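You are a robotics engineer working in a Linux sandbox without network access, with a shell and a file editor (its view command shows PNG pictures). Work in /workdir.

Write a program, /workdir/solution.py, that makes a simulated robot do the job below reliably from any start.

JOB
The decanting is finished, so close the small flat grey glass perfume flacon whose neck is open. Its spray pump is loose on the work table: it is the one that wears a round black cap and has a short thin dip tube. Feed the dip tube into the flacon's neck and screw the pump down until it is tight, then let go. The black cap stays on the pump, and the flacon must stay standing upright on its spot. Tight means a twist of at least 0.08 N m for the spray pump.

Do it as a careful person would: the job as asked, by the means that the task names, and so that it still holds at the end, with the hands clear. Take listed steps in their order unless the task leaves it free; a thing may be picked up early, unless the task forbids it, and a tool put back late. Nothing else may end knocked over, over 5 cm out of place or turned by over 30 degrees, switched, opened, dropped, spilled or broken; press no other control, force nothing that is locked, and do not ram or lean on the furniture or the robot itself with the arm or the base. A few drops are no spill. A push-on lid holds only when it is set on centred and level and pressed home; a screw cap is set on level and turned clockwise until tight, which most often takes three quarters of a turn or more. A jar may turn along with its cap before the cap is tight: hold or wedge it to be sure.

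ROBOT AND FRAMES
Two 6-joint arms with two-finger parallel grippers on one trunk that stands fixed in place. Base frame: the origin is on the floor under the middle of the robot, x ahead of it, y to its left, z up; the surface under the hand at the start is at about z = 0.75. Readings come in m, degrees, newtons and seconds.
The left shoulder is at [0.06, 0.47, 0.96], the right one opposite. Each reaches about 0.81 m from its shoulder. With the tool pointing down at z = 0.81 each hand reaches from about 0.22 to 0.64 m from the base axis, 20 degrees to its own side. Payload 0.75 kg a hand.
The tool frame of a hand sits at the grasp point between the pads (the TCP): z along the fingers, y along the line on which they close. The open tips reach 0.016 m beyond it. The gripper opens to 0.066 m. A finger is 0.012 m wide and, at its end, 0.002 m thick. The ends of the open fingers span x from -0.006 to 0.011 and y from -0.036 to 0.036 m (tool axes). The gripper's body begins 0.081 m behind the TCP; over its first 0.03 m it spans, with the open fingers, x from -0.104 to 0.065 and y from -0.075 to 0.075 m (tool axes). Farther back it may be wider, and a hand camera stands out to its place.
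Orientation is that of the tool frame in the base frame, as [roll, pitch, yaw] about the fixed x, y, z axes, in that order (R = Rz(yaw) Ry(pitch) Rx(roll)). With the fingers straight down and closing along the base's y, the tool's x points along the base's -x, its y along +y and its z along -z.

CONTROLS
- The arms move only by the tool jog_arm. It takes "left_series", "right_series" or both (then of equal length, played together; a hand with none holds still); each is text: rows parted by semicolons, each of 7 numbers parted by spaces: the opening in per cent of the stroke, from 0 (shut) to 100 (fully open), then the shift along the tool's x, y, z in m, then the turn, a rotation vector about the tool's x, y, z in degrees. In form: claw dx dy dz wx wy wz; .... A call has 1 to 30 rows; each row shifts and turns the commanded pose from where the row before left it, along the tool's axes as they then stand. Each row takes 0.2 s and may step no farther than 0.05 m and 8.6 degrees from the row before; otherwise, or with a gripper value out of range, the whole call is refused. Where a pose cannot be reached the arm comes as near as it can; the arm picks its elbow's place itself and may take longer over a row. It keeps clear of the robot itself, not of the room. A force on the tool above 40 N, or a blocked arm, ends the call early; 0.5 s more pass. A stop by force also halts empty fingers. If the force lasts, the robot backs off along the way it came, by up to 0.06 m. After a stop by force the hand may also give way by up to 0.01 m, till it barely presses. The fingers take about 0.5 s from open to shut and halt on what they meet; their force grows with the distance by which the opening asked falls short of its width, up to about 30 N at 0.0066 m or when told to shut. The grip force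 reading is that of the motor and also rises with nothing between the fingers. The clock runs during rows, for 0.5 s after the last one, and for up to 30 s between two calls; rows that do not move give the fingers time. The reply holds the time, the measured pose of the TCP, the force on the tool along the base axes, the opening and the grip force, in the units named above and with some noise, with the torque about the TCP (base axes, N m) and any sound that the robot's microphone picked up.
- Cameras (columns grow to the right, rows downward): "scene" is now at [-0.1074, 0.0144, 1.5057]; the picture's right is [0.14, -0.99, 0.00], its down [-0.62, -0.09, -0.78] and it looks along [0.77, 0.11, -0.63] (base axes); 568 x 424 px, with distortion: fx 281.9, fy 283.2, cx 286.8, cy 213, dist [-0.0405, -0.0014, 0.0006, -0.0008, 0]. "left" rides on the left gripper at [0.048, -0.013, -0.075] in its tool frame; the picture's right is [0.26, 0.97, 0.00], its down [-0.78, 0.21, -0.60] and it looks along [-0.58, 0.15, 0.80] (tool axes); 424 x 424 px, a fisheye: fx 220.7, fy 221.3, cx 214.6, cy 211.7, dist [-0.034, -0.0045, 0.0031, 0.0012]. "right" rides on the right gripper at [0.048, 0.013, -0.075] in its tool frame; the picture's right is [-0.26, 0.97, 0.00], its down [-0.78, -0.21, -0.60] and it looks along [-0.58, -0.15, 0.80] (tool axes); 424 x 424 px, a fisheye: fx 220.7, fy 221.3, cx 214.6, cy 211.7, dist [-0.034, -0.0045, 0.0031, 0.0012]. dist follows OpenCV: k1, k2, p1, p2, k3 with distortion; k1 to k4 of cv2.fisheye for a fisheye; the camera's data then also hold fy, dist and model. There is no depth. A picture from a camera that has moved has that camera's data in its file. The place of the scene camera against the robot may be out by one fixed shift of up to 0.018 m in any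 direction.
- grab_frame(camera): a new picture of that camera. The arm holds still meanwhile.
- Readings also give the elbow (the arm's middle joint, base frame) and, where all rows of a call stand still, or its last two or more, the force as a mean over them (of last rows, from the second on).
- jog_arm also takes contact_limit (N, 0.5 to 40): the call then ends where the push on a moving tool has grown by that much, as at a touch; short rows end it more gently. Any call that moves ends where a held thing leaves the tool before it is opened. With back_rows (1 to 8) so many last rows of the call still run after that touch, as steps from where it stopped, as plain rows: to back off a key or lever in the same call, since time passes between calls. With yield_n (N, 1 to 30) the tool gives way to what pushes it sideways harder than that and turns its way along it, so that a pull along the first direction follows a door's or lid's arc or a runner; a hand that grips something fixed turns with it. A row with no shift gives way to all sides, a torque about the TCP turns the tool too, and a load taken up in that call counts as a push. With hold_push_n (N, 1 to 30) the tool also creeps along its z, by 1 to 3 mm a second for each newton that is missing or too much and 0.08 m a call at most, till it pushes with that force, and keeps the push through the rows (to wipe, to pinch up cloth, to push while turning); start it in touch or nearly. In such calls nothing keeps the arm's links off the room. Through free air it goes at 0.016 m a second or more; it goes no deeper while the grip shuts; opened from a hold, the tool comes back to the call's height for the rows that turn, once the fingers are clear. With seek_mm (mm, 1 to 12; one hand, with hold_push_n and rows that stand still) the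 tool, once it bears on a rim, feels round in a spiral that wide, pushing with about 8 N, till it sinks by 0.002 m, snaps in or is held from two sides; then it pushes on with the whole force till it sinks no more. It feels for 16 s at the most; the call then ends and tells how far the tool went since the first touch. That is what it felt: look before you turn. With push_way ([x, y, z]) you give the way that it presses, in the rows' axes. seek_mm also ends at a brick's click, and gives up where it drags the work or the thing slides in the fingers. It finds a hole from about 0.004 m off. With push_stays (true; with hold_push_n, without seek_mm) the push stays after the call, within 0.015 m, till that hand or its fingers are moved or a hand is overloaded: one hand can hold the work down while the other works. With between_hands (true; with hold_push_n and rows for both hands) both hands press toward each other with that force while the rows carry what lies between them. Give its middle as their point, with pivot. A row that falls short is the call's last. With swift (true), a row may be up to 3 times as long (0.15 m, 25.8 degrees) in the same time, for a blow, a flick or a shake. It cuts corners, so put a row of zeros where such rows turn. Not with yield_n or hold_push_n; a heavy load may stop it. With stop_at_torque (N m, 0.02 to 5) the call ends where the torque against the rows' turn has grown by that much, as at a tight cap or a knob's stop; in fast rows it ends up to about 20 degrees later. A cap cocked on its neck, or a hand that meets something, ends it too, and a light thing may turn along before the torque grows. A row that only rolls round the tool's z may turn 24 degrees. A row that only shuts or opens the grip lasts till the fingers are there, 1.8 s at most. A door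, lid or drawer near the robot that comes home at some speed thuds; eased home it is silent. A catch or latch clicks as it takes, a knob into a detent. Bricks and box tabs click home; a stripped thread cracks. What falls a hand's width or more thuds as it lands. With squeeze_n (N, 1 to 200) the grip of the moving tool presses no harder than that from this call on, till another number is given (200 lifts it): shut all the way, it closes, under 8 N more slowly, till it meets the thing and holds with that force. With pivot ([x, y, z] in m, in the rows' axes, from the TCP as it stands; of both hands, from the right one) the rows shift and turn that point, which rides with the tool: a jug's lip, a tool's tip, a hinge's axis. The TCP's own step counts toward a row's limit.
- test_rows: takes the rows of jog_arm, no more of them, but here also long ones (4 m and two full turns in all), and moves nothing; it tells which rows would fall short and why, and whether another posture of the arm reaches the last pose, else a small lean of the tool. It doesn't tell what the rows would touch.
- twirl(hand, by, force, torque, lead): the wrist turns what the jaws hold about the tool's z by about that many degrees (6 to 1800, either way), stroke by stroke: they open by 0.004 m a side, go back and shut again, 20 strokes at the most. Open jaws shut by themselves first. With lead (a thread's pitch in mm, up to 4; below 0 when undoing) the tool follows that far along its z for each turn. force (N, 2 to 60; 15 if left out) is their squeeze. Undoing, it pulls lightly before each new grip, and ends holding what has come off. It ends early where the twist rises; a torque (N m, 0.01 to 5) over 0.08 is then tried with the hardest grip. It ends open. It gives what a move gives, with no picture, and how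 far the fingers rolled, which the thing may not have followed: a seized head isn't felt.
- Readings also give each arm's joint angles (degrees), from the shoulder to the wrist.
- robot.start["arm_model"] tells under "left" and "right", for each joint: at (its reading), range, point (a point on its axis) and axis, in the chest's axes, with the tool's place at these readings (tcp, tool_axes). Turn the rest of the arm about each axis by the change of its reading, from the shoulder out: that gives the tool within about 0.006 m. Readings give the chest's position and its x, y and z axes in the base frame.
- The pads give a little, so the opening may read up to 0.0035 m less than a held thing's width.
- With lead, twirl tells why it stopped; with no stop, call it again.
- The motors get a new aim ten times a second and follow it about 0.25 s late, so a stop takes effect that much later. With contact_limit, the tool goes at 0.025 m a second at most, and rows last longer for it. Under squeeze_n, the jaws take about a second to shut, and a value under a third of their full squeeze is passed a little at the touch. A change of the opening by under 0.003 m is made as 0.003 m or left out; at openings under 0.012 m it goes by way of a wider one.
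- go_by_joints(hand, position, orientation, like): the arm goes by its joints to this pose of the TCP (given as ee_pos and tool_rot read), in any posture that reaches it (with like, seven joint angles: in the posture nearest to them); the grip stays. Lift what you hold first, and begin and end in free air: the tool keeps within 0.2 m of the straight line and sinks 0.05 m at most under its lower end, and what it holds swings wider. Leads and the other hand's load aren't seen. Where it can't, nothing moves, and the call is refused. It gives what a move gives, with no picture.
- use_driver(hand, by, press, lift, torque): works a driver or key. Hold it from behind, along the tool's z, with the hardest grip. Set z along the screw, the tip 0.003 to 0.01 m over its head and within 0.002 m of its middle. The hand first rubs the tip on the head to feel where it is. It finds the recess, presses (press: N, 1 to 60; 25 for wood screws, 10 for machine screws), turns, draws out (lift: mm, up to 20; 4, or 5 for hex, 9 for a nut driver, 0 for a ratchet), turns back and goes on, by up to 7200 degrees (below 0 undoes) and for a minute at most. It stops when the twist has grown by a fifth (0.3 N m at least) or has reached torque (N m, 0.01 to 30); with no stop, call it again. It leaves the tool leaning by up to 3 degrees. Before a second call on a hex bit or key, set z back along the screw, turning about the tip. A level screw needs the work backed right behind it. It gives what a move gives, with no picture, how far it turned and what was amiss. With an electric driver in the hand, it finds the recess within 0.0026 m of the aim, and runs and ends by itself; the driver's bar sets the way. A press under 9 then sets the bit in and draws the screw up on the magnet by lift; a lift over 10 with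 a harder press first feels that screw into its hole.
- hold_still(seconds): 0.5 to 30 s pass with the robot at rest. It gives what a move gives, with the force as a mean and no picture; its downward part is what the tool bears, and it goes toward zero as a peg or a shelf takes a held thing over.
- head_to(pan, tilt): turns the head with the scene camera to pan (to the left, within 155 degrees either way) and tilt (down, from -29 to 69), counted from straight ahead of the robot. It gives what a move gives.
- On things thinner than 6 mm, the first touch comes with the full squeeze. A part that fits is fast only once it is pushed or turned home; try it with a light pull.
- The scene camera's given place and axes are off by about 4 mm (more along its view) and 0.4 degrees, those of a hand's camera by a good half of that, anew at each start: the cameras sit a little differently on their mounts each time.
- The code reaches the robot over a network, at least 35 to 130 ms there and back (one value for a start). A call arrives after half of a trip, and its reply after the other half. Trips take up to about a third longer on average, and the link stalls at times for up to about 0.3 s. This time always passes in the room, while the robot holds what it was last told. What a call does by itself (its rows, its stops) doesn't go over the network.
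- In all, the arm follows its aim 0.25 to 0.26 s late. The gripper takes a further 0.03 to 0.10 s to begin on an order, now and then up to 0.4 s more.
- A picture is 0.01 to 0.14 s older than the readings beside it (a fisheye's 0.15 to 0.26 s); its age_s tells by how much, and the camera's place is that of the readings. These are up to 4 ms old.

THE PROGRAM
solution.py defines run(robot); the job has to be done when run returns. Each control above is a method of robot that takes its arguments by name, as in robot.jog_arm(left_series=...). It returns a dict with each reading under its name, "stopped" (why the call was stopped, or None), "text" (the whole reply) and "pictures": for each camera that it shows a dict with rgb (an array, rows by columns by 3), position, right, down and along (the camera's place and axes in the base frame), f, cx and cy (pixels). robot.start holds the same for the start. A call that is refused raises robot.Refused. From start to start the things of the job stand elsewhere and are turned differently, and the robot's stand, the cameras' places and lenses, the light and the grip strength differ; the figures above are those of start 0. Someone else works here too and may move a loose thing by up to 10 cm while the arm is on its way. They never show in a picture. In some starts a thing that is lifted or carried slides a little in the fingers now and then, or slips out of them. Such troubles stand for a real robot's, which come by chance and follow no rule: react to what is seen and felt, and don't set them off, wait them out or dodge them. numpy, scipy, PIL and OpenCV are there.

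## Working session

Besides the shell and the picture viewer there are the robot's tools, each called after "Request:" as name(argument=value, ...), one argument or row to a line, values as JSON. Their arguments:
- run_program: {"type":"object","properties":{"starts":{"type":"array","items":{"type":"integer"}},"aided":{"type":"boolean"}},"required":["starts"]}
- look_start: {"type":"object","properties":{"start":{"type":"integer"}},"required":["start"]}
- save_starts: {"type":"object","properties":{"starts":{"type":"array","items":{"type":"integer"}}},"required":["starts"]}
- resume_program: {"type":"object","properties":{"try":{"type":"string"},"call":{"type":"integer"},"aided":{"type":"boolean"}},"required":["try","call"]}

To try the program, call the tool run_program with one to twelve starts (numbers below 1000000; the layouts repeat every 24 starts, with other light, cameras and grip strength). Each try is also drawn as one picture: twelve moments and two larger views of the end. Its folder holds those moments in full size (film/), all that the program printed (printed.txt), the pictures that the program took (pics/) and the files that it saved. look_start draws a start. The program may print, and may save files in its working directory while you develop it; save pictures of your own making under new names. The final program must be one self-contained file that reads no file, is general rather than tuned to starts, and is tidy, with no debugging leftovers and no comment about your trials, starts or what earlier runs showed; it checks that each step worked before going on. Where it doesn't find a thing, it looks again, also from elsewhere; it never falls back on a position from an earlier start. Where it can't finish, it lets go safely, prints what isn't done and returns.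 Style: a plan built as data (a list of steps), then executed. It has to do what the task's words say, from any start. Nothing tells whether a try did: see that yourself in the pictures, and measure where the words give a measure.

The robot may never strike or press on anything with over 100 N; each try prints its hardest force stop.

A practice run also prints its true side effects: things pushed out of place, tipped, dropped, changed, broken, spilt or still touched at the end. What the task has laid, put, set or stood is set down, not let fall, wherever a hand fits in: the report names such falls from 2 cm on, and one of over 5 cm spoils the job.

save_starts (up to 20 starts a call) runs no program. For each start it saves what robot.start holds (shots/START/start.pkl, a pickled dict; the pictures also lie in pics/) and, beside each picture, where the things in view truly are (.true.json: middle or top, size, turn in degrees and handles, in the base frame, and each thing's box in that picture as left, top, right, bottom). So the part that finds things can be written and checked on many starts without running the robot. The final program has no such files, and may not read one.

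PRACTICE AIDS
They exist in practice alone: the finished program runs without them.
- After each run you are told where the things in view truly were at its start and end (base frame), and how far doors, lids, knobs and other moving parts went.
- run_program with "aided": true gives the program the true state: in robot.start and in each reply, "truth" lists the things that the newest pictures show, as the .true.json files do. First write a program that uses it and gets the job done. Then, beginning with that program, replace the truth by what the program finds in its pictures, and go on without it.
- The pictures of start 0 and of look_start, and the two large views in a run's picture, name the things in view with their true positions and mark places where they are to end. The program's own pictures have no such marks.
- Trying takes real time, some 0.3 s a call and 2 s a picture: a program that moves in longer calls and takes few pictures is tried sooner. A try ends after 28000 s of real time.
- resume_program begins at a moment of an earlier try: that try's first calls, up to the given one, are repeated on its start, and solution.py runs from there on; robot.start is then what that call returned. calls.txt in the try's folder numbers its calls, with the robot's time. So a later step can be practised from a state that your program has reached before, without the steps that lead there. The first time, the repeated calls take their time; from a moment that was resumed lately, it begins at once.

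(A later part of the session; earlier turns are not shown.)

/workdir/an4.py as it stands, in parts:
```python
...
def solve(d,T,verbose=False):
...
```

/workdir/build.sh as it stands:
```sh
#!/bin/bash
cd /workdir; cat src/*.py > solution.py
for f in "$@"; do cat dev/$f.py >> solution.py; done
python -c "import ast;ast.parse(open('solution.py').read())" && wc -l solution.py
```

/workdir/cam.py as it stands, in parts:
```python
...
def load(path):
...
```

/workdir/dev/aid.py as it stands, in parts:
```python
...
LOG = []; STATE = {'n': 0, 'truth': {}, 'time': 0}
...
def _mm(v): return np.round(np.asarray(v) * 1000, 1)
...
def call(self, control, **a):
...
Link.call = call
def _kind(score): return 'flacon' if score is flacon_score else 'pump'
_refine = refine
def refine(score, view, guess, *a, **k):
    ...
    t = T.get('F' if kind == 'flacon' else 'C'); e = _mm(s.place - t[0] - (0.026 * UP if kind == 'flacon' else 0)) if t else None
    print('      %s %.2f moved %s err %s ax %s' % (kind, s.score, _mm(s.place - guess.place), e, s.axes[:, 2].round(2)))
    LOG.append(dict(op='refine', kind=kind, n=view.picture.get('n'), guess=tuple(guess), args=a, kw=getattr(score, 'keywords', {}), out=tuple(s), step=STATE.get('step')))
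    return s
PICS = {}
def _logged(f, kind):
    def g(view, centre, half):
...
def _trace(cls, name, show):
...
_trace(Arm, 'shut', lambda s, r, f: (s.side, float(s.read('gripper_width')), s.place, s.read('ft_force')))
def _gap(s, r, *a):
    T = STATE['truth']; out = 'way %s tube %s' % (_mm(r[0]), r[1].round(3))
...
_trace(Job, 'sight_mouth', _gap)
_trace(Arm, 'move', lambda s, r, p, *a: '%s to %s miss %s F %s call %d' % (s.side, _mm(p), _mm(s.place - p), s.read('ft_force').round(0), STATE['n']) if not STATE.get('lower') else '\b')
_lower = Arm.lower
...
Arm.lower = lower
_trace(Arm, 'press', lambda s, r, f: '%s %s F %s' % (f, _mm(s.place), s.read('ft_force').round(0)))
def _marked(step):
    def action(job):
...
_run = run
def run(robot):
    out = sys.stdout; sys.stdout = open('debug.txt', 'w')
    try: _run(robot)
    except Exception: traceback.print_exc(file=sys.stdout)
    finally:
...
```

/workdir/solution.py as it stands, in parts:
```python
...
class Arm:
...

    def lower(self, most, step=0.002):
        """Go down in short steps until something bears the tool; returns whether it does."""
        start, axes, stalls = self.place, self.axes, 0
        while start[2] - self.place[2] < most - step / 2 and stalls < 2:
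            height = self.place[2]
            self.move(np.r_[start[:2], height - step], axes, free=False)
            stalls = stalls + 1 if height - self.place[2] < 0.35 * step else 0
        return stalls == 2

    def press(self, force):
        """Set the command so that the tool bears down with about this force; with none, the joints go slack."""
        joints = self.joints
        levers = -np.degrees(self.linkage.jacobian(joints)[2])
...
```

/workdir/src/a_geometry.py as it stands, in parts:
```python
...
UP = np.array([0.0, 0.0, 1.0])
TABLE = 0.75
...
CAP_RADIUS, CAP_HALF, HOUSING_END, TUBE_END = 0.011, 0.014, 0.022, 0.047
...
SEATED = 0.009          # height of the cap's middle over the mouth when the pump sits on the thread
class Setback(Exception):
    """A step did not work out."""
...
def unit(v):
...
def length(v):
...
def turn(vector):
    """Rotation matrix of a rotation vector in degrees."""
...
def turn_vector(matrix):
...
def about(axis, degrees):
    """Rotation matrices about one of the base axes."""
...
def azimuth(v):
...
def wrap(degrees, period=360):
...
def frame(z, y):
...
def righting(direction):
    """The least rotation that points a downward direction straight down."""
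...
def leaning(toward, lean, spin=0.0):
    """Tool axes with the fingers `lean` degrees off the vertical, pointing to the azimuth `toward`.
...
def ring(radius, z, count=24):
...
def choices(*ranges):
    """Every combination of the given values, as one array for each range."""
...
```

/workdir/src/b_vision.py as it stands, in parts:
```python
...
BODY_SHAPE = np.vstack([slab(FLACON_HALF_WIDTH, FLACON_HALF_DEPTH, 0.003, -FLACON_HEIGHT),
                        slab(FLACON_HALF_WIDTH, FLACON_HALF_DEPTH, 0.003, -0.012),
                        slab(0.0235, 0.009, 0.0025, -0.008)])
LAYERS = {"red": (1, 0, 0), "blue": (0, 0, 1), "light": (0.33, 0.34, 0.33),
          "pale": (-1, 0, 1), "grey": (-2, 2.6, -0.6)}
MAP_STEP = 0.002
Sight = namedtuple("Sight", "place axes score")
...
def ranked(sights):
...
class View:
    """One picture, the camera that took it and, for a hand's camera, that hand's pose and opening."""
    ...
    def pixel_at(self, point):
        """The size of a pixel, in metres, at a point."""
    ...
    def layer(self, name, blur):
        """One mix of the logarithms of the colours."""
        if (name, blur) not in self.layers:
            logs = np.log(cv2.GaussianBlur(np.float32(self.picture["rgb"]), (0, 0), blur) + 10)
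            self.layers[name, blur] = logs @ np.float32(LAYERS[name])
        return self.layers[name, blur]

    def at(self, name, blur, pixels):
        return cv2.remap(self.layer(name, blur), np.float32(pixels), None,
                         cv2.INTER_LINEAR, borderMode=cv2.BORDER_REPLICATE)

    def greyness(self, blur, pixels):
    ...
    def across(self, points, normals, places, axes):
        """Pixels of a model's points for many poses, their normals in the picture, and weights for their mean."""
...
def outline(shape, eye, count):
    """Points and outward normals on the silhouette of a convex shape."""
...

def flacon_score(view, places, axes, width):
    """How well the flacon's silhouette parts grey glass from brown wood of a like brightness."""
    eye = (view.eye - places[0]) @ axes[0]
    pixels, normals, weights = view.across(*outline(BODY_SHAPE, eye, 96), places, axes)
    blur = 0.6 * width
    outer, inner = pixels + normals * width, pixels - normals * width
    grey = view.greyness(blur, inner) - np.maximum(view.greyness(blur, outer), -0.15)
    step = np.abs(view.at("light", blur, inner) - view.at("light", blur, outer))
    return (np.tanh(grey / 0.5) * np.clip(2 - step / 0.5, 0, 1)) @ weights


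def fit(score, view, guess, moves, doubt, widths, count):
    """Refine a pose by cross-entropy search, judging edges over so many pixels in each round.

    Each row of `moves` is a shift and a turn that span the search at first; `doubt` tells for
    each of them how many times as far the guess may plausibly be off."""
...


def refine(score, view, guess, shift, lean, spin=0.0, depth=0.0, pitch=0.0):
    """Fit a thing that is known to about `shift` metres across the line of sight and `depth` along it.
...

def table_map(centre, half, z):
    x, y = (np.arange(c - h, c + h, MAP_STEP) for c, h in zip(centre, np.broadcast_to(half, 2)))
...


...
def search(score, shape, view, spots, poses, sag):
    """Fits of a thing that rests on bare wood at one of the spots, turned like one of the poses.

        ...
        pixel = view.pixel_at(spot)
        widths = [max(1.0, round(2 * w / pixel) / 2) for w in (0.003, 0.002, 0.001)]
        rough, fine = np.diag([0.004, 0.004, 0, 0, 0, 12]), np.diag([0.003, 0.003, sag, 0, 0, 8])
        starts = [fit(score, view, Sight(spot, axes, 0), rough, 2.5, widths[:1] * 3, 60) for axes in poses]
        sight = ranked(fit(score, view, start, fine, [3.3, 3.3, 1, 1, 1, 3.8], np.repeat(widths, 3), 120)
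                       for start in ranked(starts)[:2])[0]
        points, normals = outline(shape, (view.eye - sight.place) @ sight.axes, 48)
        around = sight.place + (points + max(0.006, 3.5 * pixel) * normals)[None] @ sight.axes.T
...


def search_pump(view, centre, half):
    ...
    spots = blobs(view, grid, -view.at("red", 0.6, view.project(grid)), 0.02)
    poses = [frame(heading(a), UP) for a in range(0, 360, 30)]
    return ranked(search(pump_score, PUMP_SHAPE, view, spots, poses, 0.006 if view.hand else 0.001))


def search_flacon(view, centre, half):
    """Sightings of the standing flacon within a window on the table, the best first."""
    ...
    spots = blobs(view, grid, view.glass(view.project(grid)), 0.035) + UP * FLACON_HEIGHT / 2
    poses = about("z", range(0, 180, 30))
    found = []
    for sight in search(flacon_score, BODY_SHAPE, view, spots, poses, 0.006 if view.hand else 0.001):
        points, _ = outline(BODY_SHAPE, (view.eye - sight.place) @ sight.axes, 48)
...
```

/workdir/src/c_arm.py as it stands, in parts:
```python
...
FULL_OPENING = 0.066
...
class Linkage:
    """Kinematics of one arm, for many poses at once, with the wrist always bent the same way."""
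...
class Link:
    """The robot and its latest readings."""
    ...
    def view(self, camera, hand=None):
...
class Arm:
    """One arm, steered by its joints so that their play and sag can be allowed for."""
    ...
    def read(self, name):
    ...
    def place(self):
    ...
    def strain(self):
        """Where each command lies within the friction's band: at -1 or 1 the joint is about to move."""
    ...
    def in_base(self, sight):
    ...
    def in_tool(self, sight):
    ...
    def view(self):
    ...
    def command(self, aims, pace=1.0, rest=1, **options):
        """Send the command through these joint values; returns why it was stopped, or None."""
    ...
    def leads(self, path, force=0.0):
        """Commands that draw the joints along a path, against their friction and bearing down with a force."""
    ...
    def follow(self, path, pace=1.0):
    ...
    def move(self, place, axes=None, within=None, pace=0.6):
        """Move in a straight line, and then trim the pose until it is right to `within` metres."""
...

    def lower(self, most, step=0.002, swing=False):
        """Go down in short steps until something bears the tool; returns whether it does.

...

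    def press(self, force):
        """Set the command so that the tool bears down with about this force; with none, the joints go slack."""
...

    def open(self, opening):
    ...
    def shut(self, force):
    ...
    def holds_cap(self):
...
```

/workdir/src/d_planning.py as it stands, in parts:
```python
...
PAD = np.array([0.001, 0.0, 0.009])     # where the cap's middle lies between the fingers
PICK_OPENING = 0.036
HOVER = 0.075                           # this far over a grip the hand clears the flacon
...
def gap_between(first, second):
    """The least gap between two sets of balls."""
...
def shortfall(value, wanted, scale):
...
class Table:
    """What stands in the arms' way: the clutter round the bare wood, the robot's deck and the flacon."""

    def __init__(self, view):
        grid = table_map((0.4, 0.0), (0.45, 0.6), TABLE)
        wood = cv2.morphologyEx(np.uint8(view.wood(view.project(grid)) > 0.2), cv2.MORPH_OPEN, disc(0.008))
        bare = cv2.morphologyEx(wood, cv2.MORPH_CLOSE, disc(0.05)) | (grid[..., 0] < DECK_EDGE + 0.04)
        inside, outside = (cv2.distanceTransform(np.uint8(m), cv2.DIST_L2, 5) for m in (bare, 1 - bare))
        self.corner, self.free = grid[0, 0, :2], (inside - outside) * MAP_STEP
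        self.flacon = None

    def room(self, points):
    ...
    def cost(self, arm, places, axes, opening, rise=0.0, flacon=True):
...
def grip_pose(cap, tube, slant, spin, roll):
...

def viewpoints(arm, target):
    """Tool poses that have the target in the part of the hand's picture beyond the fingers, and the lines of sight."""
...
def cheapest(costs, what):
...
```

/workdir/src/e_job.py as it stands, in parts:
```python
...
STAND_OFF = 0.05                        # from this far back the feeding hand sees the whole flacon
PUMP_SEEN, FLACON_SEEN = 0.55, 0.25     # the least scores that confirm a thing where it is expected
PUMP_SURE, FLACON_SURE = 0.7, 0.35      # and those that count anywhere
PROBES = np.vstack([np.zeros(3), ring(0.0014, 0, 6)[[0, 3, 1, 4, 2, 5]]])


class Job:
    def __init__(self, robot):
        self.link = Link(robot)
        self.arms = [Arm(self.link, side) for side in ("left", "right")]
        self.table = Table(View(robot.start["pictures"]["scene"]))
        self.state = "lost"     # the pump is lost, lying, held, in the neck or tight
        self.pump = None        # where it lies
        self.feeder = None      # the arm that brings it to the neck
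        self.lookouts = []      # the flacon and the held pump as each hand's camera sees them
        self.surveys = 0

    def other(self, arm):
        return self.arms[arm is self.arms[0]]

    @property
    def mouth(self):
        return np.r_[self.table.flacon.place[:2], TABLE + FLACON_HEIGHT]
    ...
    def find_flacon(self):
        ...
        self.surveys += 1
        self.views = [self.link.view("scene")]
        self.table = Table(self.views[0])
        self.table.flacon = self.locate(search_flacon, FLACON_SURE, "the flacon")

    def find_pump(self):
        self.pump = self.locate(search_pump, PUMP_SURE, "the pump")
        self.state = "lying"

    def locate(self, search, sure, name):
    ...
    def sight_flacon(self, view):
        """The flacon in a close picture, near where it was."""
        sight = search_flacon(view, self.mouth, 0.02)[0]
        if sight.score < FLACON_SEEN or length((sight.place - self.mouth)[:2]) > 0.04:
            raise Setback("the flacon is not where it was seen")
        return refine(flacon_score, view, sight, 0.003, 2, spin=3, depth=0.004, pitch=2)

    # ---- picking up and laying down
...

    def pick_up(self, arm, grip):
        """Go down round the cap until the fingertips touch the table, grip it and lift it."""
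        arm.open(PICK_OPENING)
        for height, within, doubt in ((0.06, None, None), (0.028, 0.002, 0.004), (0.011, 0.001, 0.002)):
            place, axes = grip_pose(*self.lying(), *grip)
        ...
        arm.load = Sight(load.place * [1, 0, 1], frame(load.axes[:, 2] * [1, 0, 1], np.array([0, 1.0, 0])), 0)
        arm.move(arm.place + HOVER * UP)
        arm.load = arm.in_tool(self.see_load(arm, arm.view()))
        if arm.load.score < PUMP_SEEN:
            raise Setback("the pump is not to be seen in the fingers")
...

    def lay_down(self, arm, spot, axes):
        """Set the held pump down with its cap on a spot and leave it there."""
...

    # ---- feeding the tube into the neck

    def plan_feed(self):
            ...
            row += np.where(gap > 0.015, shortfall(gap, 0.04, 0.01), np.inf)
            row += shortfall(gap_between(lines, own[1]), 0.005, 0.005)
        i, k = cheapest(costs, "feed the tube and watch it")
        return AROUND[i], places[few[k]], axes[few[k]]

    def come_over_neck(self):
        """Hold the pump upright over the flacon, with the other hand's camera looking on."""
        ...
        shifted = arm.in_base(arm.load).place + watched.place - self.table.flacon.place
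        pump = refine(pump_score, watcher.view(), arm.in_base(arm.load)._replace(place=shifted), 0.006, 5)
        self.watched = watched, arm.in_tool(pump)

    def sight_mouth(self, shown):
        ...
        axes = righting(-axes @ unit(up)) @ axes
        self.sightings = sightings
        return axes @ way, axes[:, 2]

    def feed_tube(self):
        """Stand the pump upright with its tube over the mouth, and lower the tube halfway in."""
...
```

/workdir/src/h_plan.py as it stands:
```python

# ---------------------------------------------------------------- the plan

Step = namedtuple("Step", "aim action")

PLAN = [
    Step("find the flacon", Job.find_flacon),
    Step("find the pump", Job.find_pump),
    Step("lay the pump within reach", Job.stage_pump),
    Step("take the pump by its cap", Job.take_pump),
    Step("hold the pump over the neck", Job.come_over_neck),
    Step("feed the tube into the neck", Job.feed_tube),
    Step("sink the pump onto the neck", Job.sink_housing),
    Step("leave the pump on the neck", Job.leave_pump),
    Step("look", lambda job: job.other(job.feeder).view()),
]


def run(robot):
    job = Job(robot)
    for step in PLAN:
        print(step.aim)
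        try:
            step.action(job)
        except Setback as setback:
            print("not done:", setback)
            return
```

```bash
cd /workdir && python - <<'EOF'
p='src/c_arm.py'; s=open(p).read()
a=s.index('    def lower(self'); b=s.index('    def press(self')
s=s[:a]+'''    def lower(self, most, step=0.002):
        """Go down in short steps until something bears the tool; returns whether it does."""
        start, axes, stalls = self.place, self.axes, 0
        for _ in range(int(most / step) + 12):
            height = self.place[2]
            if stalls == 2 or start[2] - height > most - step / 2:
                break
            (self.trim if self.strain[1] > 0.7 else self.move)(np.r_[start[:2], height - step], axes)
            stalls = stalls + 1 if height - self.place[2] < 0.4 * step and self.strain[1] > 1.25 else 0
        return start[2] - self.place[2] < most - step / 2

'''+s[b:]
open(p,'w').write(s)

p='src/b_vision.py'; s=open(p).read()
s=s.replace('''        if (name, blur) not in self.layers:
            logs = np.log(cv2.GaussianBlur(np.float32(self.picture["rgb"]), (0, 0), blur) + 10)
            self.layers[name, blur] = logs @ np.float32(LAYERS[name])
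        return self.layers[name, blur]
''','''        if (name, blur) not in self.layers:
            if name == "edges":
                slope = np.hypot(*(cv2.Sobel(self.layer("light", 0.7), -1, k, 1 - k) / 8 for k in (0, 1)))
                self.layers[name, blur] = cv2.GaussianBlur(np.minimum(slope, 0.12), (0, 0), blur)
            else:
                logs = np.log(cv2.GaussianBlur(np.float32(self.picture["rgb"]), (0, 0), blur) + 10)
                self.layers[name, blur] = logs @ np.float32(LAYERS[name])
        return self.layers[name, blur]
''').replace('"""One mix of the logarithms of the colours."""','"""One mix of the logarithms of the colours, or the strength of the edges."""')
s=s.replace('''def flacon_score(view, places, axes, width):
    """How well''','''def glass_score(view, places, axes, width):
    """How well''')
s=s.replace('''def fit(score''','''def flacon_score(view, places, axes, width):
    """How well the flacon's silhouette follows its rim in a close picture, also against sheen or white."""
    eye = (view.eye - places[0]) @ axes[0]
    pixels, normals, weights = view.across(*outline(BODY_SHAPE, eye, 96), places, axes)
    blur, sides = 0.6 * width, (pixels + normals * width, pixels - normals * width)
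    outer, inner = (1 - view.at("grey", blur, side) / view.wood_tint for side in sides)
    outer = np.maximum(outer, -0.12)
    step = np.abs(np.subtract(*(view.at("light", blur, side) for side in sides)))
    grey = np.tanh((inner - outer) / (0.45 * np.maximum(1 - outer, 0.35)))
    grey *= np.clip(2 - step / 0.5, 0, 1) * np.clip((0.9 - outer) / 0.2, 0, 1)
    rim, beyond = (view.at("edges", 0.4 * width, pixels + normals * s) for s in (0.75 - width / 2, 1 + width))
    return (grey + 0.5 * np.tanh((rim - beyond) / 0.04)) @ weights


def fit(score''')
s=s.replace('''def table_map(''','''def offsets(reach, step=0.0028):
    """A grid of offsets within a circle, the nearest first."""
    grid = choices(*[np.arange(-(reach // step), reach // step + 1) * step] * 2).T
    return grid[np.argsort(length(grid))][:np.sum(length(grid) <= reach)]


def scan(score, view, places, axes):
    """The best of these places for a thing that is turned this way, judged roughly."""
    width = max(1.0, round(0.005 / view.pixel_at(places[0])) / 2)
    marks = score(view, places, np.broadcast_to(axes, (len(places), 3, 3)), width)
    return Sight(places[np.argmax(marks)], axes, marks.max())


def seek(score, view, guess, reach, lean=0):
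    """Fit a thing that may be `reach` off across the line of sight and lean either way by so many degrees."""
    basis = frame(guess.place - view.eye, UP)
    starts = [scan(score, view, guess.place + offsets(reach) @ basis.T[:2], turn(twist) @ guess.axes)
              for twist in offsets(lean, 6) @ [np.cross(basis[:, 0], UP), basis[:, 0]]]
    return ranked(refine(score, view, start, 0.003, 2, spin=3, depth=0.004, pitch=2)
                  for start in [guess, *ranked(starts)[:min(3, len(starts))]])[0]


def table_map(''')
s=s.replace('''        rough, fine = np.diag([0.004, 0.004, 0, 0, 0, 12]), np.diag([0.003, 0.003, sag, 0, 0, 8])
        starts = [fit(score, view, Sight(spot, axes, 0), rough, 2.5, widths[:1] * 3, 60) for axes in poses]
        sight = ranked(fit(score, view, start, fine, [3.3, 3.3, 1, 1, 1, 3.8], np.repeat(widths, 3), 120)
                       for start in ranked(starts)[:2])[0]
''','''        starts = ranked(scan(score, view, spot + offsets(0.015) @ np.eye(3)[:2], axes) for axes in poses)
        sight = ranked(fit(score, view, start, np.diag([0.002, 0.002, sag, 0, 0, 5]), [4, 4, 1, 1, 1, 4],
                           np.repeat(widths, 3), 120) for start in starts[:3])[0]
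''').replace('for w in (0.003, 0.002, 0.001)]','for w in (0.0025, 0.0016, 0.001)]')
s=s.replace('for a in range(0, 360, 30)]','for a in np.arange(0, 360, 7.5)]').replace('about("z", range(0, 180, 30))','about("z", range(0, 180, 12))')
s=s.replace('for sight in search(flacon_score,','for sight in search(glass_score,')
open(p,'w').write(s)
EOF
cat t_scene.py; time python t_search.py 022_start24 022_start31 | cut -c1-150
```

```text
from tools import *
import time
exec(source('ab'))
for i in list(range(24))+list(range(100,120)):
    T=shot_truth(i); v=View(pic(f'shots/{i}/pics/000_scene')); t0=time.time()
    c=np.array([0.42,0]); h=np.array([0.23,0.32])
    P=search_pump(v,c,h); F=search_flacon(v,c,h)
    def rep(S,t,az):
        e=S[0].place-t; other=[s for s in S if length(s.place-S[0].place)>0.02]
        return '%s %4.0f %.2f/%.2f %s'%((e*1000).round(0)[:2],az,S[0].score,other[0].score if other else 0,'BAD' if length(e)>0.03 or abs(az)>25 else '')
    if 'round flacon cap' not in T or 'small perfume flacon' not in T: continue
    p=T['round flacon cap']; f=T['small perfume flacon']
    print(i,'P',rep(P,np.array(p['centre']),wrap(azimuth(P[0].axes[:,2])-(p['yaw']-90))),'| F',rep(F,np.array(f['centre'])+UP*.026,wrap(azimuth(F[0].axes[:,0])-f['yaw'],180)))
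022_start24 4 scene F 0.45/0.43 [37. 26. -0.] 89 | C 0.49/0.17 [ 0.5338 -0.0238  0.7609]
022_start24 6 left F 0.63/0.15 [ 2.  1. -3.] -1 | C 1.05/0.23 [ 4.  1. -8.]
022_start24 9 right F 0.26/0.12 [-1. -4. -3.] 1 | C 1.26/0.22 [-1. -3. -4.]
022_start24 14 right F 0.05/0.02 [ 73. -10.  -0.] -75 | C 1.38/0.79 [-0. -4. -3.]
022_start24 20 right F 0.03/0.01 [ 74. -10.  -6.] -76 | C 1.28/0.61 [ 0. -2. -5.]
022_start24 27 right F 0.04/0.00 [ 75. -10.  -8.] -77 | C 1.45/0.67 [ 1. -5. -3.]
022_start24 30 right F 0.04/0.03 [162. -46.   4.] 18 | C 0.48/0.30 [-14.  28. -60.]
022_start24 32 right F 0.14/0.01 [ 149. -151.    4.] 20 | C 0.46/0.30 [  0.  39. -71.]
022_start24 48 right F 0.10/0.09 [ 141. -133.   10.] 19 | C 1.30/0.39 [-2. -6. -4.]
022_start24 51 right F 0.56/0.26 [-1.  6.  9.] -3 | C 1.06/0.48 [1. 5. 7.]
022_start31 4 scene F 0.38/0.19 [ 1.  2. -0.] 4 | C 0.80/0.15 [0.5305 0.0168 0.7609]
022_start31 6 right F 0.57/0.05 [-8.  8. -8.] -2 | C 0.30/0.25 [ 14. -37.   4.]
022_start31 9 left F 0.34/0.13 [19. -4. -6.] 18 | C 0.94/0.36 [ 0.  0. -5.]
022_start31 11 left F 0.11/0.03 [-31. 221.  -1.] -6 | C 1.22/0.71 [ 4. -0. -6.]
022_start31 16 left F 0.19/0.13 [-44. 198.   3.] -32 | C 1.38/0.18 [ 5. -2. -3.]
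022_start31 19 left F 0.22/0.19 [-60. 191.   5.] -49 | C 1.45/0.53 [ 5. -2. -2.]
022_start31 26 left F 0.13/0.01 [-41. 122.   9.] 50 | C 1.22/0.23 [ 4. -2. -2.]
022_start31 29 left F 0.14/0.04 [-29. 218.  -1.] -10 | C 0.58/0.20 [  4.  18. -71.]
022_start31 31 left F 0.03/0.01 [-90.  30.  20.] -35 | C 0.22/0.14 [ 49. -98. -86.]
022_start31 47 left F 0.18/0.08 [-120. -228.    2.] -10 | C 1.16/0.30 [-3. -4. -6.]
022_start31 50 right F 0.12/0.05 [-95. 109. -16.] -16 | C 1.18/0.28 [7. 5. 7.]
022_start31 54 right F 0.13/0.06 [ 50. 161. -13.] -70 | C 1.15/0.31 [6. 1. 9.]
022_start31 60 right F 0.12/0.07 [  7. 182.   4.] -80 | C 1.33/0.31 [ 7. -1.  9.]
022_start31 73 right F 0.05/0.00 [  4. 179.   8.] -82 | C 1.01/0.48 [ 7. -3. 18.]
022_start31 76 right F 0.02/0.01 [-24. 287.   0.] -14 | C 0.24/0.23 [-262.  281.  -65.]
022_start31 81 left F 0.14/0.14 [-11.   4.  18.] 6 | C 0.37/0.23 [ -61.    6. -106.]
real	0m27.661s
user	0m25.165s
sys	0m0.385s
```

```bash
cd /workdir && time python t_scene.py | grep -c . ; python t_scene.py | awk '/BAD/'
```

```text
43
0 P [  78. -276.]  172 0.66/0.52 BAD | F [  7. -10.]   -6 0.60/0.23 
3 P [-139.  240.]  -19 0.30/0.28 BAD | F [ 6. 11.]   25 0.47/0.22 
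6 P [  68. -335.]   -4 0.60/0.53 BAD | F [13.  1.]    1 0.66/0.20 
10 P [  38. -269.]  174 1.01/0.75 BAD | F [ 1. -0.]    2 0.61/0.15 
23 P [  54. -286.]  171 0.80/0.77 BAD | F [ 1. -4.]   -2 0.44/0.12 
100 P [  27. -232.]  179 0.72/0.70 BAD | F [-6. -7.]    1 0.63/0.30 
102 P [5. 0.] -178 0.66/0.26 BAD | F [8. 1.]   -1 0.58/0.30 
103 P [32.  0.]    3 0.64/0.15 BAD | F [17.  7.]    4 0.37/0.14 
110 P [ 11. 198.] -140 0.78/0.72 BAD | F [5. 4.]    2 0.70/0.23 
real	0m37.033s
user	0m34.675s
sys	0m0.551s
```

```bash
cd /workdir && python - <<'EOF'
p='src/e_job.py'; s=open(p).read()
s=s.replace('''PROBES = np.vstack([np.zeros(3), ring(0.0014, 0, 6)[[0, 3, 1, 4, 2, 5]]])
''','''CAP_SEEN = 0.55
''')
a=s.index('class Job:'); b=s.index('    def other(self')
s=s[:a]+'''class Job:
    def __init__(self, robot):
        self.link = Link(robot)
        self.arms = [Arm(self.link, side) for side in ("left", "right")]
        self.views = [View(robot.start["pictures"]["scene"])]
        self.table = Table(self.views[0])
        self.surveys = 0
        self.state = LOST
        self.pump = None                # where it lies, or stands on the neck
        self.arm = self.grip = None     # the arm that works it, and how that took it from the table
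        self.feeds = []                 # the azimuths from which feeding has been tried
        self.watched = None             # the flacon and the held pump as the other hand's camera sees them
        self.stroke = None
        self.turned = 0.0               # degrees by which the pump has been screwed down

'''+s[b:]
s=s.replace('''CAP_SEEN = 0.55
''','''CAP_SEEN = 0.55

# What has become of the pump.
LOST, AWKWARD, CARRIED, HANDY = "not found", "lying awkwardly", "being moved", "lying within reach"
HELD, ON_NECK, TIGHT, DONE = "in the hand", "loose on the neck", "tight but unchecked", "done"
''')
s=s.replace('''        self.views = [self.link.view("scene")]
        self.table = Table(self.views[0])
        self.table.flacon = self.locate(search_flacon, FLACON_SURE, "the flacon")

    def find_pump(self):
        self.pump = self.locate(search_pump, PUMP_SURE, "the pump")
        self.state = "lying"
''','''        self.views = [self.link.view("scene")]
        self.table.chart(self.views[0])
        self.table.flacon = self.locate(search_flacon, FLACON_SURE, "the flacon")

    def find_pump(self):
        self.pump = self.locate(search_pump, PUMP_SURE, "the pump")
        self.judge_lie()
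''')
s=s.replace('''        sight = search_flacon(view, self.mouth, 0.02)[0]
        if sight.score < FLACON_SEEN or length((sight.place - self.mouth)[:2]) > 0.04:
            raise Setback("the flacon is not where it was seen")
        return refine(flacon_score, view, sight, 0.003, 2, spin=3, depth=0.004, pitch=2)
''','''        sight = seek(flacon_score, view, Sight(self.mouth, about("z", azimuth(self.table.flacon.axes[:, 0])), 0), 0.025)
        if sight.score < FLACON_SEEN:
            raise Setback("the flacon is not where it was seen")
        return sight
''')
s=s.replace("PUMP_SEEN, FLACON_SEEN = 0.55, 0.25 ","PUMP_SEEN, FLACON_SEEN = 0.55, 0.45 ")
# picking
s=s.replace('''    def pick_up(self, arm, grip):
        """Go down round the cap until the fingertips touch the table, grip it and lift it."""
        arm.open(PICK_OPENING)
''','''    def pick_up(self, planner, state):
        """Go down round the cap until the fingertips touch the table, grip it and lift it."""
        arm, grip = self.arm, self.grip = self.hover_over_pump(planner)
        arm.open(PICK_OPENING)
''')
s=s.replace('''        arm.move(arm.place + HOVER * UP)
        arm.load = arm.in_tool(self.see_load(arm, arm.view()))
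''','''        self.state = state
        arm.move(arm.place + HOVER * UP)
        arm.load = arm.in_tool(self.see_load(arm, arm.view()))
''')
a=s.index('    def lay_down(self'); b=s.index('    # ---- feeding the tube')
s=s[:a]+'''    def lay_down(self):
        """Set the held pump down where it will lie well for the feeding grip."""
        arm, (spots, tubes, costs) = self.arm, self.staging_spots()
        best = cheapest(costs + self.grip_cost(arm, spots, tubes, *self.grip), "lay the pump down")
        spot, axes = spots[best], grip_pose(spots[best], tubes[best], *self.grip)[1]
        self.park(self.other(arm))
        self.travel(arm, spot - axes @ arm.load.place + HOVER * UP, axes)
        arm.load = arm.in_tool(self.see_load(arm, arm.view()))
        arm.move(spot - axes @ arm.load.place + 0.012 * UP, axes)
        if not arm.lower(0.035, 0.0025):
            raise Setback("the table does not take the pump")
        arm.press(0)
        self.pump, self.state = arm.in_base(arm.load), LOST
        arm.open(2 * CAP_RADIUS + 0.006)
        arm.open(PICK_OPENING)
        arm.move(arm.place + HOVER * UP)
        self.sight_pump(arm.view())
        self.judge_lie()

    def judge_lie(self):
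        self.state = HANDY if self.plan_feed_grip()[0] < 8 else AWKWARD

    def take_to_move(self):
        self.pick_up(self.plan_carry, CARRIED)

    def take_to_feed(self):
        self.pick_up(self.plan_feed_grip, HELD)

'''+s[b:]
s=s.replace('self.feeder','self.arm')
s=s.replace('''            row += shortfall(gap_between(lines, own[1]), 0.005, 0.005)
        i, k = cheapest(costs, "feed the tube and watch it")
''','''            row += shortfall(gap_between(lines, own[1]), 0.005, 0.005)
            row += sum(shortfall(abs(wrap(toward - tried)), 30, 10) for tried in self.feeds)
        i, k = cheapest(costs, "feed the tube and watch it")
        self.feeds.append(AROUND[i])
''')
s=s.replace('''        pump = refine(pump_score, watcher.view(), arm.in_base(arm.load)._replace(place=shifted), 0.006, 5)
''','''        pump = seek(pump_score, watcher.view(), arm.in_base(arm.load)._replace(place=shifted), 0.015, 13)
''')
s=s.replace('''        self.sightings = sightings
''','')
a=s.index('    def feed_tube(self')
s=s[:a]+'''    def aim_tube(self):
        """Stand the pump upright with the tip of its tube just over the mouth."""
        arm = self.arm
        for attempt in range(7):
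            way, tube = self.sight_mouth(TUBE_END)
            miss, lean = length((way - TUBE_END * tube)[:2]), np.degrees(length(tube[:2]))
            if miss < 0.003 and lean < 2 + attempt / 2 and -way[2] < TUBE_END + 0.012:
                return
            axes, tube = (righting(tube) @ arm.axes, -UP) if lean > 2 else (arm.axes, tube)
            over = way + (0.007 + min(miss, 0.008) / 3) * UP - TUBE_END * tube
            arm.move(arm.in_base(arm.load).place + over - axes @ arm.load.place, axes, 0.001)
        raise Setback("the tube's tip does not settle over the mouth")

    def enter(self, end, shown, clearance, depth, tries):
        """Lower the part of the pump that ends at `end` this deep into the mouth.

        Each time that it lands on the rim, the odds of where the mouth truly is are revised."""
        arm, spots = self.arm, offsets(0.003 + clearance, 0.4 * clearance) @ np.eye(3)[:2]
        odds = 1 / (1 + (length(spots) / 0.0018) ** 2) ** 2

        def fits(spot):
            return np.exp(-(length((spots - spot)[..., :2]) / clearance) ** 2)

        for attempt in range(tries):
            if attempt % 5 == 0:
                way, tube = self.sight_mouth(shown)
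                rim, axes = arm.place + way - end * tube, arm.axes
                if length((rim - arm.place)[:2]) > 0.007:
                    raise Setback("the tube is not in line with the neck")
            arm.move(rim + spots[np.argmax(fits(spots[:, None]) @ odds)] + 0.004 * UP, axes, 0.001)
            if not arm.lower(arm.place[2] - rim[2] + depth):
                return
            odds *= 1 - 0.9 * fits(arm.place - rim)
            arm.move(np.r_[arm.place[:2], max(rim[2], arm.place[2]) + 0.005], axes)
        raise Setback("the pump does not go down into the neck")

    def feed_tube(self):
        self.enter(TUBE_END, TUBE_END, 0.0025, 0.014, 6)

    def sink_housing(self):
        self.enter(HOUSING_END, 0.033, 0.001, 0.007, 25)
        if not self.arm.lower(0.014):
            raise Setback("the neck does not take the pump")

    def leave_pump(self):
        arm = self.arm
        arm.press(0)
        self.pump, self.state, self.turned = Sight(self.mouth + SEATED * UP, np.eye(3), 0), ON_NECK, 0.0
        arm.open(2 * CAP_RADIUS + 0.004)
        arm.open(0.044)
        arm.move(arm.place + 0.06 * UP - 0.02 * arm.axes[:, 2])

    # ---- screwing the pump down

    def plan_stroke(self):
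        """The arm and the long, upright clockwise stroke round the cap that suit best."""
        plans = []
        for arm, lean, spin in product(self.arms, range(0, 41, 4), (0, 180)):
            axes = leaning(np.arange(0, 360, 5), lean, spin)
            places = screw_place(self.mouth + SEATED * UP, axes)
            costs = self.table.cost(arm, places, axes, SCREW_OPENING, 0.01, flacon=False)
            joints = arm.linkage.joints(places, axes)
            costs[np.abs(joints - np.roll(joints, 1, 0)).max(1) > 20] = np.inf
            for span in (150, 120, 90, 70):
                along = np.array([np.roll(costs, k) for k in range(span // 5 + 1)])
                worst = 4 * along.max(0) + np.abs(np.roll(joints[:, 5], span // 10)) / 500
                plans.append((worst.min() + lean / 8 + (150 - span) / 40, arm, Stroke(axes[np.argmin(worst)], span)))
        return plans[cheapest([plan[0] for plan in plans], "turn the cap")[0]][1:]

    def sight_cap(self, reach=0.0):
        """The cap on the neck and the flacon under it, from above."""
        view = self.arm.view()
        cap = seek(cap_score, view, self.pump, reach, 0) if reach else self.pump
        cap = refine(cap_score, view, cap, 0.002, 3, depth=0.003, pitch=2)
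        under = self.table.flacon._replace(place=cap.place - SEATED * cap.axes[:, 2])
        flacon = refine(flacon_score, view, under, 0.002, 2, spin=6, depth=0.001, pitch=2)
        if cap.score < CAP_SEEN or flacon.score < 0.6 * FLACON_SEEN:
            raise Setback("the cap is not to be seen on the flacon")
        self.pump, self.table.flacon = cap, flacon
        return view

    def learn_stroke(self):
        """Bring the open fingers round the cap and see, at three places of the stroke, how the hand must stand."""
        arm, stroke = self.arm, self.stroke = self.plan_stroke()
        self.park(self.other(arm))
        arm.open(FULL_OPENING)
        axes = stroke.axes(0.5)
        self.travel(arm, screw_place(self.pump.place, axes) - 0.07 * axes[:, 2], axes)
        for reach, back in ((0.03, 0.035), (0.008, 0.0)):
            self.sight_cap(reach)
            arm.move(screw_place(self.pump.place, axes) - back * axes[:, 2], axes, 0.002)
        for share in (0.5, 1.0, 0.0):
            axes = stroke.axes(share)
            arm.move(screw_place(self.pump.place, axes), axes, 0.002, pace=1.0)
            stroke.learn(share, self.sight_cap(0.01).eye, self.pump)

    def turn_once(self, stop):
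        """Grip the cap, bear down, make a stroke and let go; returns whether the twist rose to `stop`."""
        arm, stroke = self.arm, self.stroke
        arm.open(SCREW_OPENING)
        arm.follow(stroke.path(arm, stroke.share(arm), 0.0))
        self.sight_cap(0.006)
        stroke.shift(self.pump.place)
        arm.move(*stroke.pose(0.0), within=0.001)
        arm.press(0)
        arm.shut(30)
        if not arm.holds_cap():
            raise Setback("the fingers missed the cap")
        arm.press(PUSH)
        stopped = arm.command(arm.leads(stroke.path(arm, 0.0, 1.0), PUSH), TWIST_PACE, rest=0, stop_at_torque=stop)
        self.turned += stroke.share(arm) * stroke.span
        arm.press(0)
        arm.open(SCREW_OPENING)
        return stopped

    def screw_down(self):
        while self.turned < 700:
            self.turn_once(0.1)
        self.state = TIGHT

    def check_result(self):
        arm = self.arm
        arm.move(arm.place - 0.07 * arm.axes[:, 2])
        self.sight_cap(0.01)
        self.park(arm)
        self.state = DONE

    # ---- after a setback

    def back_off(self):
        """Let go of a pump that stands on the neck, and raise both hands."""
        for arm in self.arms:
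            if arm.load and not arm.holds_cap():
                arm.load, self.state = None, LOST
            if not arm.load and arm.opening < PICK_OPENING:
                arm.press(0)
                arm.open(PICK_OPENING)
            if arm.place[2] < TABLE + 0.13:
                arm.move(np.r_[arm.place[:2], TABLE + 0.135])
        if self.state in (AWKWARD, HANDY):
            self.state = LOST
'''
s=s.replace('''CAP_SEEN = 0.55
''','''CAP_SEEN = 0.55
SCREW_OPENING = 0.046
PUSH = 18                               # N; keeps the flacon from turning along
TWIST_PACE = 1.0
''')
open(p,'w').write(s)

p='src/d_planning.py'; s=open(p).read()
s=s.replace('''    def __init__(self, view):
        grid = table_map((0.4''','''    def __init__(self, view):
        self.flacon = None
        self.chart(view)

    def chart(self, view):
        grid = table_map((0.4''').replace('''(inside - outside) * MAP_STEP
        self.flacon = None
''','''(inside - outside) * MAP_STEP
''')
s=s.replace('''def viewpoints(''','''def screw_place(cap, axes):
    """Where the tool grips the upright cap, high enough to keep the fingertips off the flacon."""
    return cap + 0.003 * UP - axes @ PAD


class Stroke:
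    """A clockwise turn of the tool about the upright cap, corrected by how the hand's camera sees the cap along it."""

    def __init__(self, first, span):
        self.first, self.span = first, span
        self.caps, self.leans = {}, []
        self.tilt = np.eye(3)

    def axes(self, share):
        return self.tilt @ about("z", -self.span * np.asarray(share)) @ self.first

    def share(self, arm):
        twist = self.tilt.T @ arm.axes @ self.first.T @ about("z", self.span / 2)
        return 0.5 - turn_vector(twist)[2] / self.span

    def learn(self, share, eye, cap):
        """Take in a sighting of the cap; only its lean across the line of sight is trusted."""
        across = unit(np.cross(UP, cap.place - eye))
        self.caps[share] = cap.place
        self.leans.append((across[:2], across @ cap.axes[:, 2]))
        sides, leans = map(np.array, zip(*self.leans))
        lean = np.linalg.solve(sides.T @ sides + 0.05 * np.eye(2), sides.T @ leans)
        self.tilt = turn(np.degrees(np.cross(UP, np.r_[lean, 1.0])))

    def shift(self, cap):
        """Move the whole stroke so that it begins at the cap."""
        self.caps = {share: place + cap - self.caps[0.0] for share, place in self.caps.items()}

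    def pose(self, share):
        curve = np.polyfit(list(self.caps), list(self.caps.values()), 2)
        axes = self.axes(share)
        return screw_place(np.power.outer(share, [2, 1, 0]) @ curve, axes), axes

    def path(self, arm, begin, end):
        """The joints from one share of the stroke to another, beginning where the tool is."""
        shares = np.linspace(begin, end, 2 + int(abs(end - begin) * self.span / 8))
        places, axes = self.pose(shares)
        return arm.linkage.joints(places + arm.place - places[0], axes)[1:]


def viewpoints(''')
open(p,'w').write(s)

open('src/h_plan.py','w').write('''

# ---------------------------------------------------------------- the plan

Step = namedtuple("Step", "aim action when")

PLAN = [
    Step("find the flacon", Job.find_flacon, {LOST, CARRIED, HELD, ON_NECK, TIGHT}),
    Step("find the pump", Job.find_pump, {LOST}),
    Step("take the pump to move it", Job.take_to_move, {AWKWARD}),
    Step("lay the pump within reach", Job.lay_down, {CARRIED}),
    Step("take the pump to feed it", Job.take_to_feed, {HANDY}),
    Step("hold the pump over the neck", Job.come_over_neck, {HELD}),
    Step("aim the tube at the mouth", Job.aim_tube, {HELD}),
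    Step("feed the tube into the neck", Job.feed_tube, {HELD}),
    Step("sink the pump onto the neck", Job.sink_housing, {HELD}),
    Step("leave the pump on the neck", Job.leave_pump, {HELD}),
    Step("bring the fingers round the cap", Job.learn_stroke, {ON_NECK}),
    Step("screw the pump down", Job.screw_down, {ON_NECK}),
    Step("let go and check the closed flacon", Job.check_result, {TIGHT}),
]
ROUNDS = 2


def run(robot):
    job = Job(robot)
    for _ in range(ROUNDS):
        try:
            job.back_off()
            for step in PLAN:
                if job.state in step.when:
                    print(step.aim)
                    step.action(job)
        except Setback as setback:
            print("setback:", setback)
        if job.state == DONE:
            print("done: the pump is tight on the flacon")
            return
    print(f"not done: the pump is {job.state}")
''')
EOF
grep -n "rows(\|8.2" src/c_arm.py
```

```text
137:    def rows(self, aims, pace):
144:            count = max(shift / 0.045, twist / 8.2, np.abs(aim - joints[-1]).max() / 10) / pace
153:        rows = [" ".join(f"{v:.6f}" for v in (claw, *row)) for row in self.rows(aims, pace) + [[0] * 6] * rest]
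```

```bash
cd /workdir && python - <<'EOF'
p='dev/aid.py'; s=open(p).read()
s=s.replace("def _kind(score): return 'flacon' if score is flacon_score else 'pump'","def _kind(score): return 'flacon' if score is flacon_score else 'cap' if score is cap_score else 'pump'")
s=s.replace('''    print('      %s %.2f moved''','''    if not STATE.get('seek'): print('      %s %.2f moved''').replace('''    LOG.append(dict(op='refine',''','''    if not STATE.get('seek'): LOG.append(dict(op='refine',''')
s=s.replace('''PICS = {}
''','''_seek = seek
def seek(score, view, guess, *a):
    STATE['seek'] = True; s = _seek(score, view, guess, *a); STATE['seek'] = False; kind = _kind(score); T = view.picture.get('truth', {})
    t = T.get('F' if kind == 'flacon' else 'C'); e = _mm(s.place - t[0] - (0.026 * UP if kind == 'flacon' else 0)) if t else None
    print('      seek %s %.2f moved %s err %s ax %s' % (kind, s.score, _mm(s.place - guess.place), e, s.axes[:, 2].round(2)))
    LOG.append(dict(op='seek', kind=kind, n=view.picture.get('n'), guess=tuple(guess), args=a, out=tuple(s), step=STATE.get('step')))
    return s
PICS = {}
''')
a=s.index('def _gap(s'); b=s.index("_trace(Arm, 'move'")
s=s[:a]+'''_sight_mouth = Job.sight_mouth
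def sight_mouth(self, shown):
    n0 = len(LOG); r = _sight_mouth(self, shown)
    T = STATE['truth']; out = '    sight_mouth way %s tube %s' % (_mm(r[0]), r[1].round(3)); true = None
    if len(T) == 3:
        true = T['F'][0] + 0.026 * UP - T['C'][0], unit(T['P'][0] - T['C'][0])
        out += ' TRUE %s %s t%s ERR %s' % (_mm(true[0]), true[1].round(2), T['C'][2], _mm(r[0] - true[0]))
    LOG.append(dict(op='mouth', n=STATE['n'], first=n0, shown=shown, out=r, true=true)); print(out)
    return (true[0], r[1]) if CHEAT and true else r
Job.sight_mouth = sight_mouth
_trace(Job, 'plan_stroke', lambda s, r: (r[0].side, r[1].span, r[1].first[:, 2].round(2), r[1].first[:, 0].round(2)))
_trace(Stroke, 'learn', lambda s, r, *a: 'lean %.1f tilt %s' % (np.degrees(s.leans[-1][1]), turn_vector(s.tilt).round(1)))
_trace(Job, 'turn_once', lambda s, r, *a: 'turned %.0f %s' % (s.turned, r))
'''+s[b:]
s=s.replace("_trace(Arm, 'press', lambda s, r, f: '%s %s F %s' % (f, _mm(s.place), s.read('ft_force').round(0)))","""_press = Arm.press
def press(self, f):
    F = self.read('ft_force').round(0); z = _mm(self.place); _press(self, f); print('    press', f, z, F, '->', _mm(self.place), self.read('ft_force').round(0), 'call', STATE['n'])
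    if PEEK and STATE.get('step') == 'screw the pump down': self.link.call('grab_frame', camera=self.side)
Arm.press = press""")
s=s.replace('''    try: _run(robot)
''','''    try:
        if 'arm_model' not in robot.start: resume(robot)
        _run(robot)
''')
s+='''
def resume(robot):
    st = pickle.load(open('/workdir/shots/0/start.pkl', 'rb')); robot.start['arm_model'] = st['arm_model']; aims = {}
    for side in ('left', 'right'):
        place = np.array(robot.start[side + '_ee_pos']) + 0.02 * UP; rot = robot.start[side + '_tool_rot']
        r = robot.go_by_joints(hand=side, position=list(place), orientation=list(rot), like=list(robot.start[side + '_joint angles'])); robot.start.update(r)
        aims[side] = Linkage(robot.start, side).joints(place, Rotation.from_euler('xyz', rot, degrees=True).as_matrix())
    robot.start['pictures'] = {'scene': robot.grab_frame(camera='scene')['pictures']['scene']}
    _init = Job.__init__
    def init(self, robot):
        _init(self, robot); self.state = ON_NECK
        for arm in self.arms: arm.aim = aims[arm.side]; print(arm.side, 'strain', arm.strain)
        F = [t for t in robot.grab_frame(camera='left')['truth'] + robot.grab_frame(camera='right')['truth'] if t['name'] == 'small perfume flacon'][0]
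        self.table.flacon = Sight(np.array(F['centre']) + 0.026 * UP + [0.004, -0.004, 0], about('z', F['yaw']), 1)
        self.pump = Sight(self.mouth + SEATED * UP, np.eye(3), 0)
    Job.__init__ = init
    PLAN[0] = PLAN[0]._replace(when=set())
CHEAT = False; PEEK = True
'''
open(p,'w').write(s)
EOF
./build.sh aid
```

```text
1466 solution.py
```

Request:
resume_program(
  try="022_start26",
  call=128,
  aided=true,
)

```text
start 26: the program ran to its end; ended at 157 s after 0 calls; force stops 0; side effects: none; picture: runs/026_start26/film.png
truly, at the start (base frame, m): small perfume flacon middle [0.291, -0.074, 0.776], turned -40.0 degrees; toner cap middle [0.601, -0.264, 0.918], turned 178.0 degrees; toner bottle middle [0.601, -0.264, 0.835], turned 178.0 degrees; flacon cap middle [0.579, -0.179, 0.764], turned 93.0 degrees; sample cap middle [0.633, -0.239, 0.815], turned 90.0 degrees; round flacon cap middle [0.474, 0.02, 0.76], turned -114.0 degrees; flacon cap middle [0.583, -0.071, 0.764], turned 84.0 degrees; white-capped sample tube middle [0.633, -0.239, 0.781], turned 90.0 degrees; green perfume flacon middle [0.631, -0.176, 0.764], turned 93.0 degrees; dropper cap middle [0.647, 0.0, 0.806], turned 125.0 degrees; black perfume flacon middle [0.636, -0.077, 0.764], turned 84.0 degrees; test tube middle [0.596, 0.067, 0.832], turned 90.0 degrees; test tube middle [0.598, 0.092, 0.832], turned 90.0 degrees; lettered box lid middle [0.472, -0.504, 0.778], turned 91.0 degrees; dropper bottle middle [0.647, 0.0, 0.785], turned 125.0 degrees; dropper cap middle [0.666, 0.035, 0.804], turned 120.0 degrees
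truly, at the end (base frame, m): small perfume flacon middle [0.291, -0.074, 0.776], turned -40.0 degrees; round flacon cap middle [0.291, -0.074, 0.811], turned -33.0 degrees; flacon cap middle [0.583, -0.071, 0.764], turned 84.0 degrees; test tube middle [0.596, 0.067, 0.832], turned 90.0 degrees; test tube middle [0.598, 0.092, 0.832], turned 90.0 degrees; test tube middle [0.6, 0.117, 0.832], turned 90.0 degrees; test tube rack middle [0.613, 0.104, 0.786], turned 86.0 degrees; test tube middle [0.602, 0.142, 0.832], turned 90.0 degrees; dropper cap middle [0.647, 0.0, 0.806], turned 125.0 degrees; dropper bottle middle [0.647, 0.0, 0.785], turned 125.0 degrees; test tube middle [0.603, 0.167, 0.832], turned 90.0 degrees; black perfume flacon middle [0.636, -0.077, 0.764], turned 84.0 degrees; dropper cap middle [0.666, 0.035, 0.804], turned 120.0 degrees; dropper bottle middle [0.666, 0.035, 0.783], turned 120.0 degrees; toner cap middle [0.601, -0.264, 0.918], turned 178.0 degrees; toner bottle middle [0.601, -0.264, 0.835], turned 178.0 degrees
KeyError: 'scene'
```

```bash
cd /workdir && python - <<'EOF'
p='dev/aid.py'; s=open(p).read()
s=s.replace("if 'arm_model' not in robot.start: resume(robot)","if robot.start['time'] > 1: resume(robot)")
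s=s.replace("st = pickle.load(open('/workdir/shots/0/start.pkl', 'rb')); robot.start['arm_model'] = st['arm_model']; aims = {}","aims = {}; print(robot.start.keys())\n    if 'arm_model' not in robot.start: robot.start['arm_model'] = pickle.load(open('/workdir/shots/0/start.pkl', 'rb'))['arm_model']")
open(p,'w').write(s)
EOF
./build.sh aid
```

```text
1467 solution.py
```

Request:
resume_program(
  try="022_start26",
  call=128,
  aided=true,
)

```text
start 26: the program ran to its end; ended at 298 s after 111 calls; force stops 0; side effects: none; picture: runs/027_start26/film.png
truly, at the start (base frame, m): small perfume flacon middle [0.291, -0.074, 0.776], turned -40.0 degrees; toner cap middle [0.601, -0.264, 0.918], turned 178.0 degrees; toner bottle middle [0.601, -0.264, 0.835], turned 178.0 degrees; flacon cap middle [0.579, -0.179, 0.764], turned 93.0 degrees; sample cap middle [0.633, -0.239, 0.815], turned 90.0 degrees; round flacon cap middle [0.474, 0.02, 0.76], turned -114.0 degrees; flacon cap middle [0.583, -0.071, 0.764], turned 84.0 degrees; white-capped sample tube middle [0.633, -0.239, 0.781], turned 90.0 degrees; green perfume flacon middle [0.631, -0.176, 0.764], turned 93.0 degrees; dropper cap middle [0.647, 0.0, 0.806], turned 125.0 degrees; black perfume flacon middle [0.636, -0.077, 0.764], turned 84.0 degrees; test tube middle [0.596, 0.067, 0.832], turned 90.0 degrees; test tube middle [0.598, 0.092, 0.832], turned 90.0 degrees; lettered box lid middle [0.472, -0.504, 0.778], turned 91.0 degrees; dropper bottle middle [0.647, 0.0, 0.785], turned 125.0 degrees; dropper cap middle [0.666, 0.035, 0.804], turned 120.0 degrees
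truly, at the end (base frame, m): small perfume flacon middle [0.273, -0.1, 0.776], turned -126.0 degrees; large storage basket middle [0.476, 0.482, 0.83], turned 89.0 degrees; lettered box lid middle [0.472, -0.504, 0.778], turned 91.0 degrees; toner cap middle [0.601, -0.264, 0.918], turned 178.0 degrees; round flacon cap middle [0.273, -0.1, 0.809], turned -28.0 degrees; flat gift box middle [0.472, -0.504, 0.77], turned 91.0 degrees; toner bottle middle [0.601, -0.264, 0.835], turned 178.0 degrees; slim glass vial middle [0.631, 0.365, 0.819], turned 88.0 degrees; slim glass vial middle [0.63, 0.346, 0.819], turned 88.0 degrees; test tube middle [0.603, 0.167, 0.832], turned 90.0 degrees; flacon cap middle [0.579, -0.179, 0.764], turned 93.0 degrees; test tube middle [0.602, 0.142, 0.832], turned 90.0 degrees
done: the pump is tight on the flacon
```

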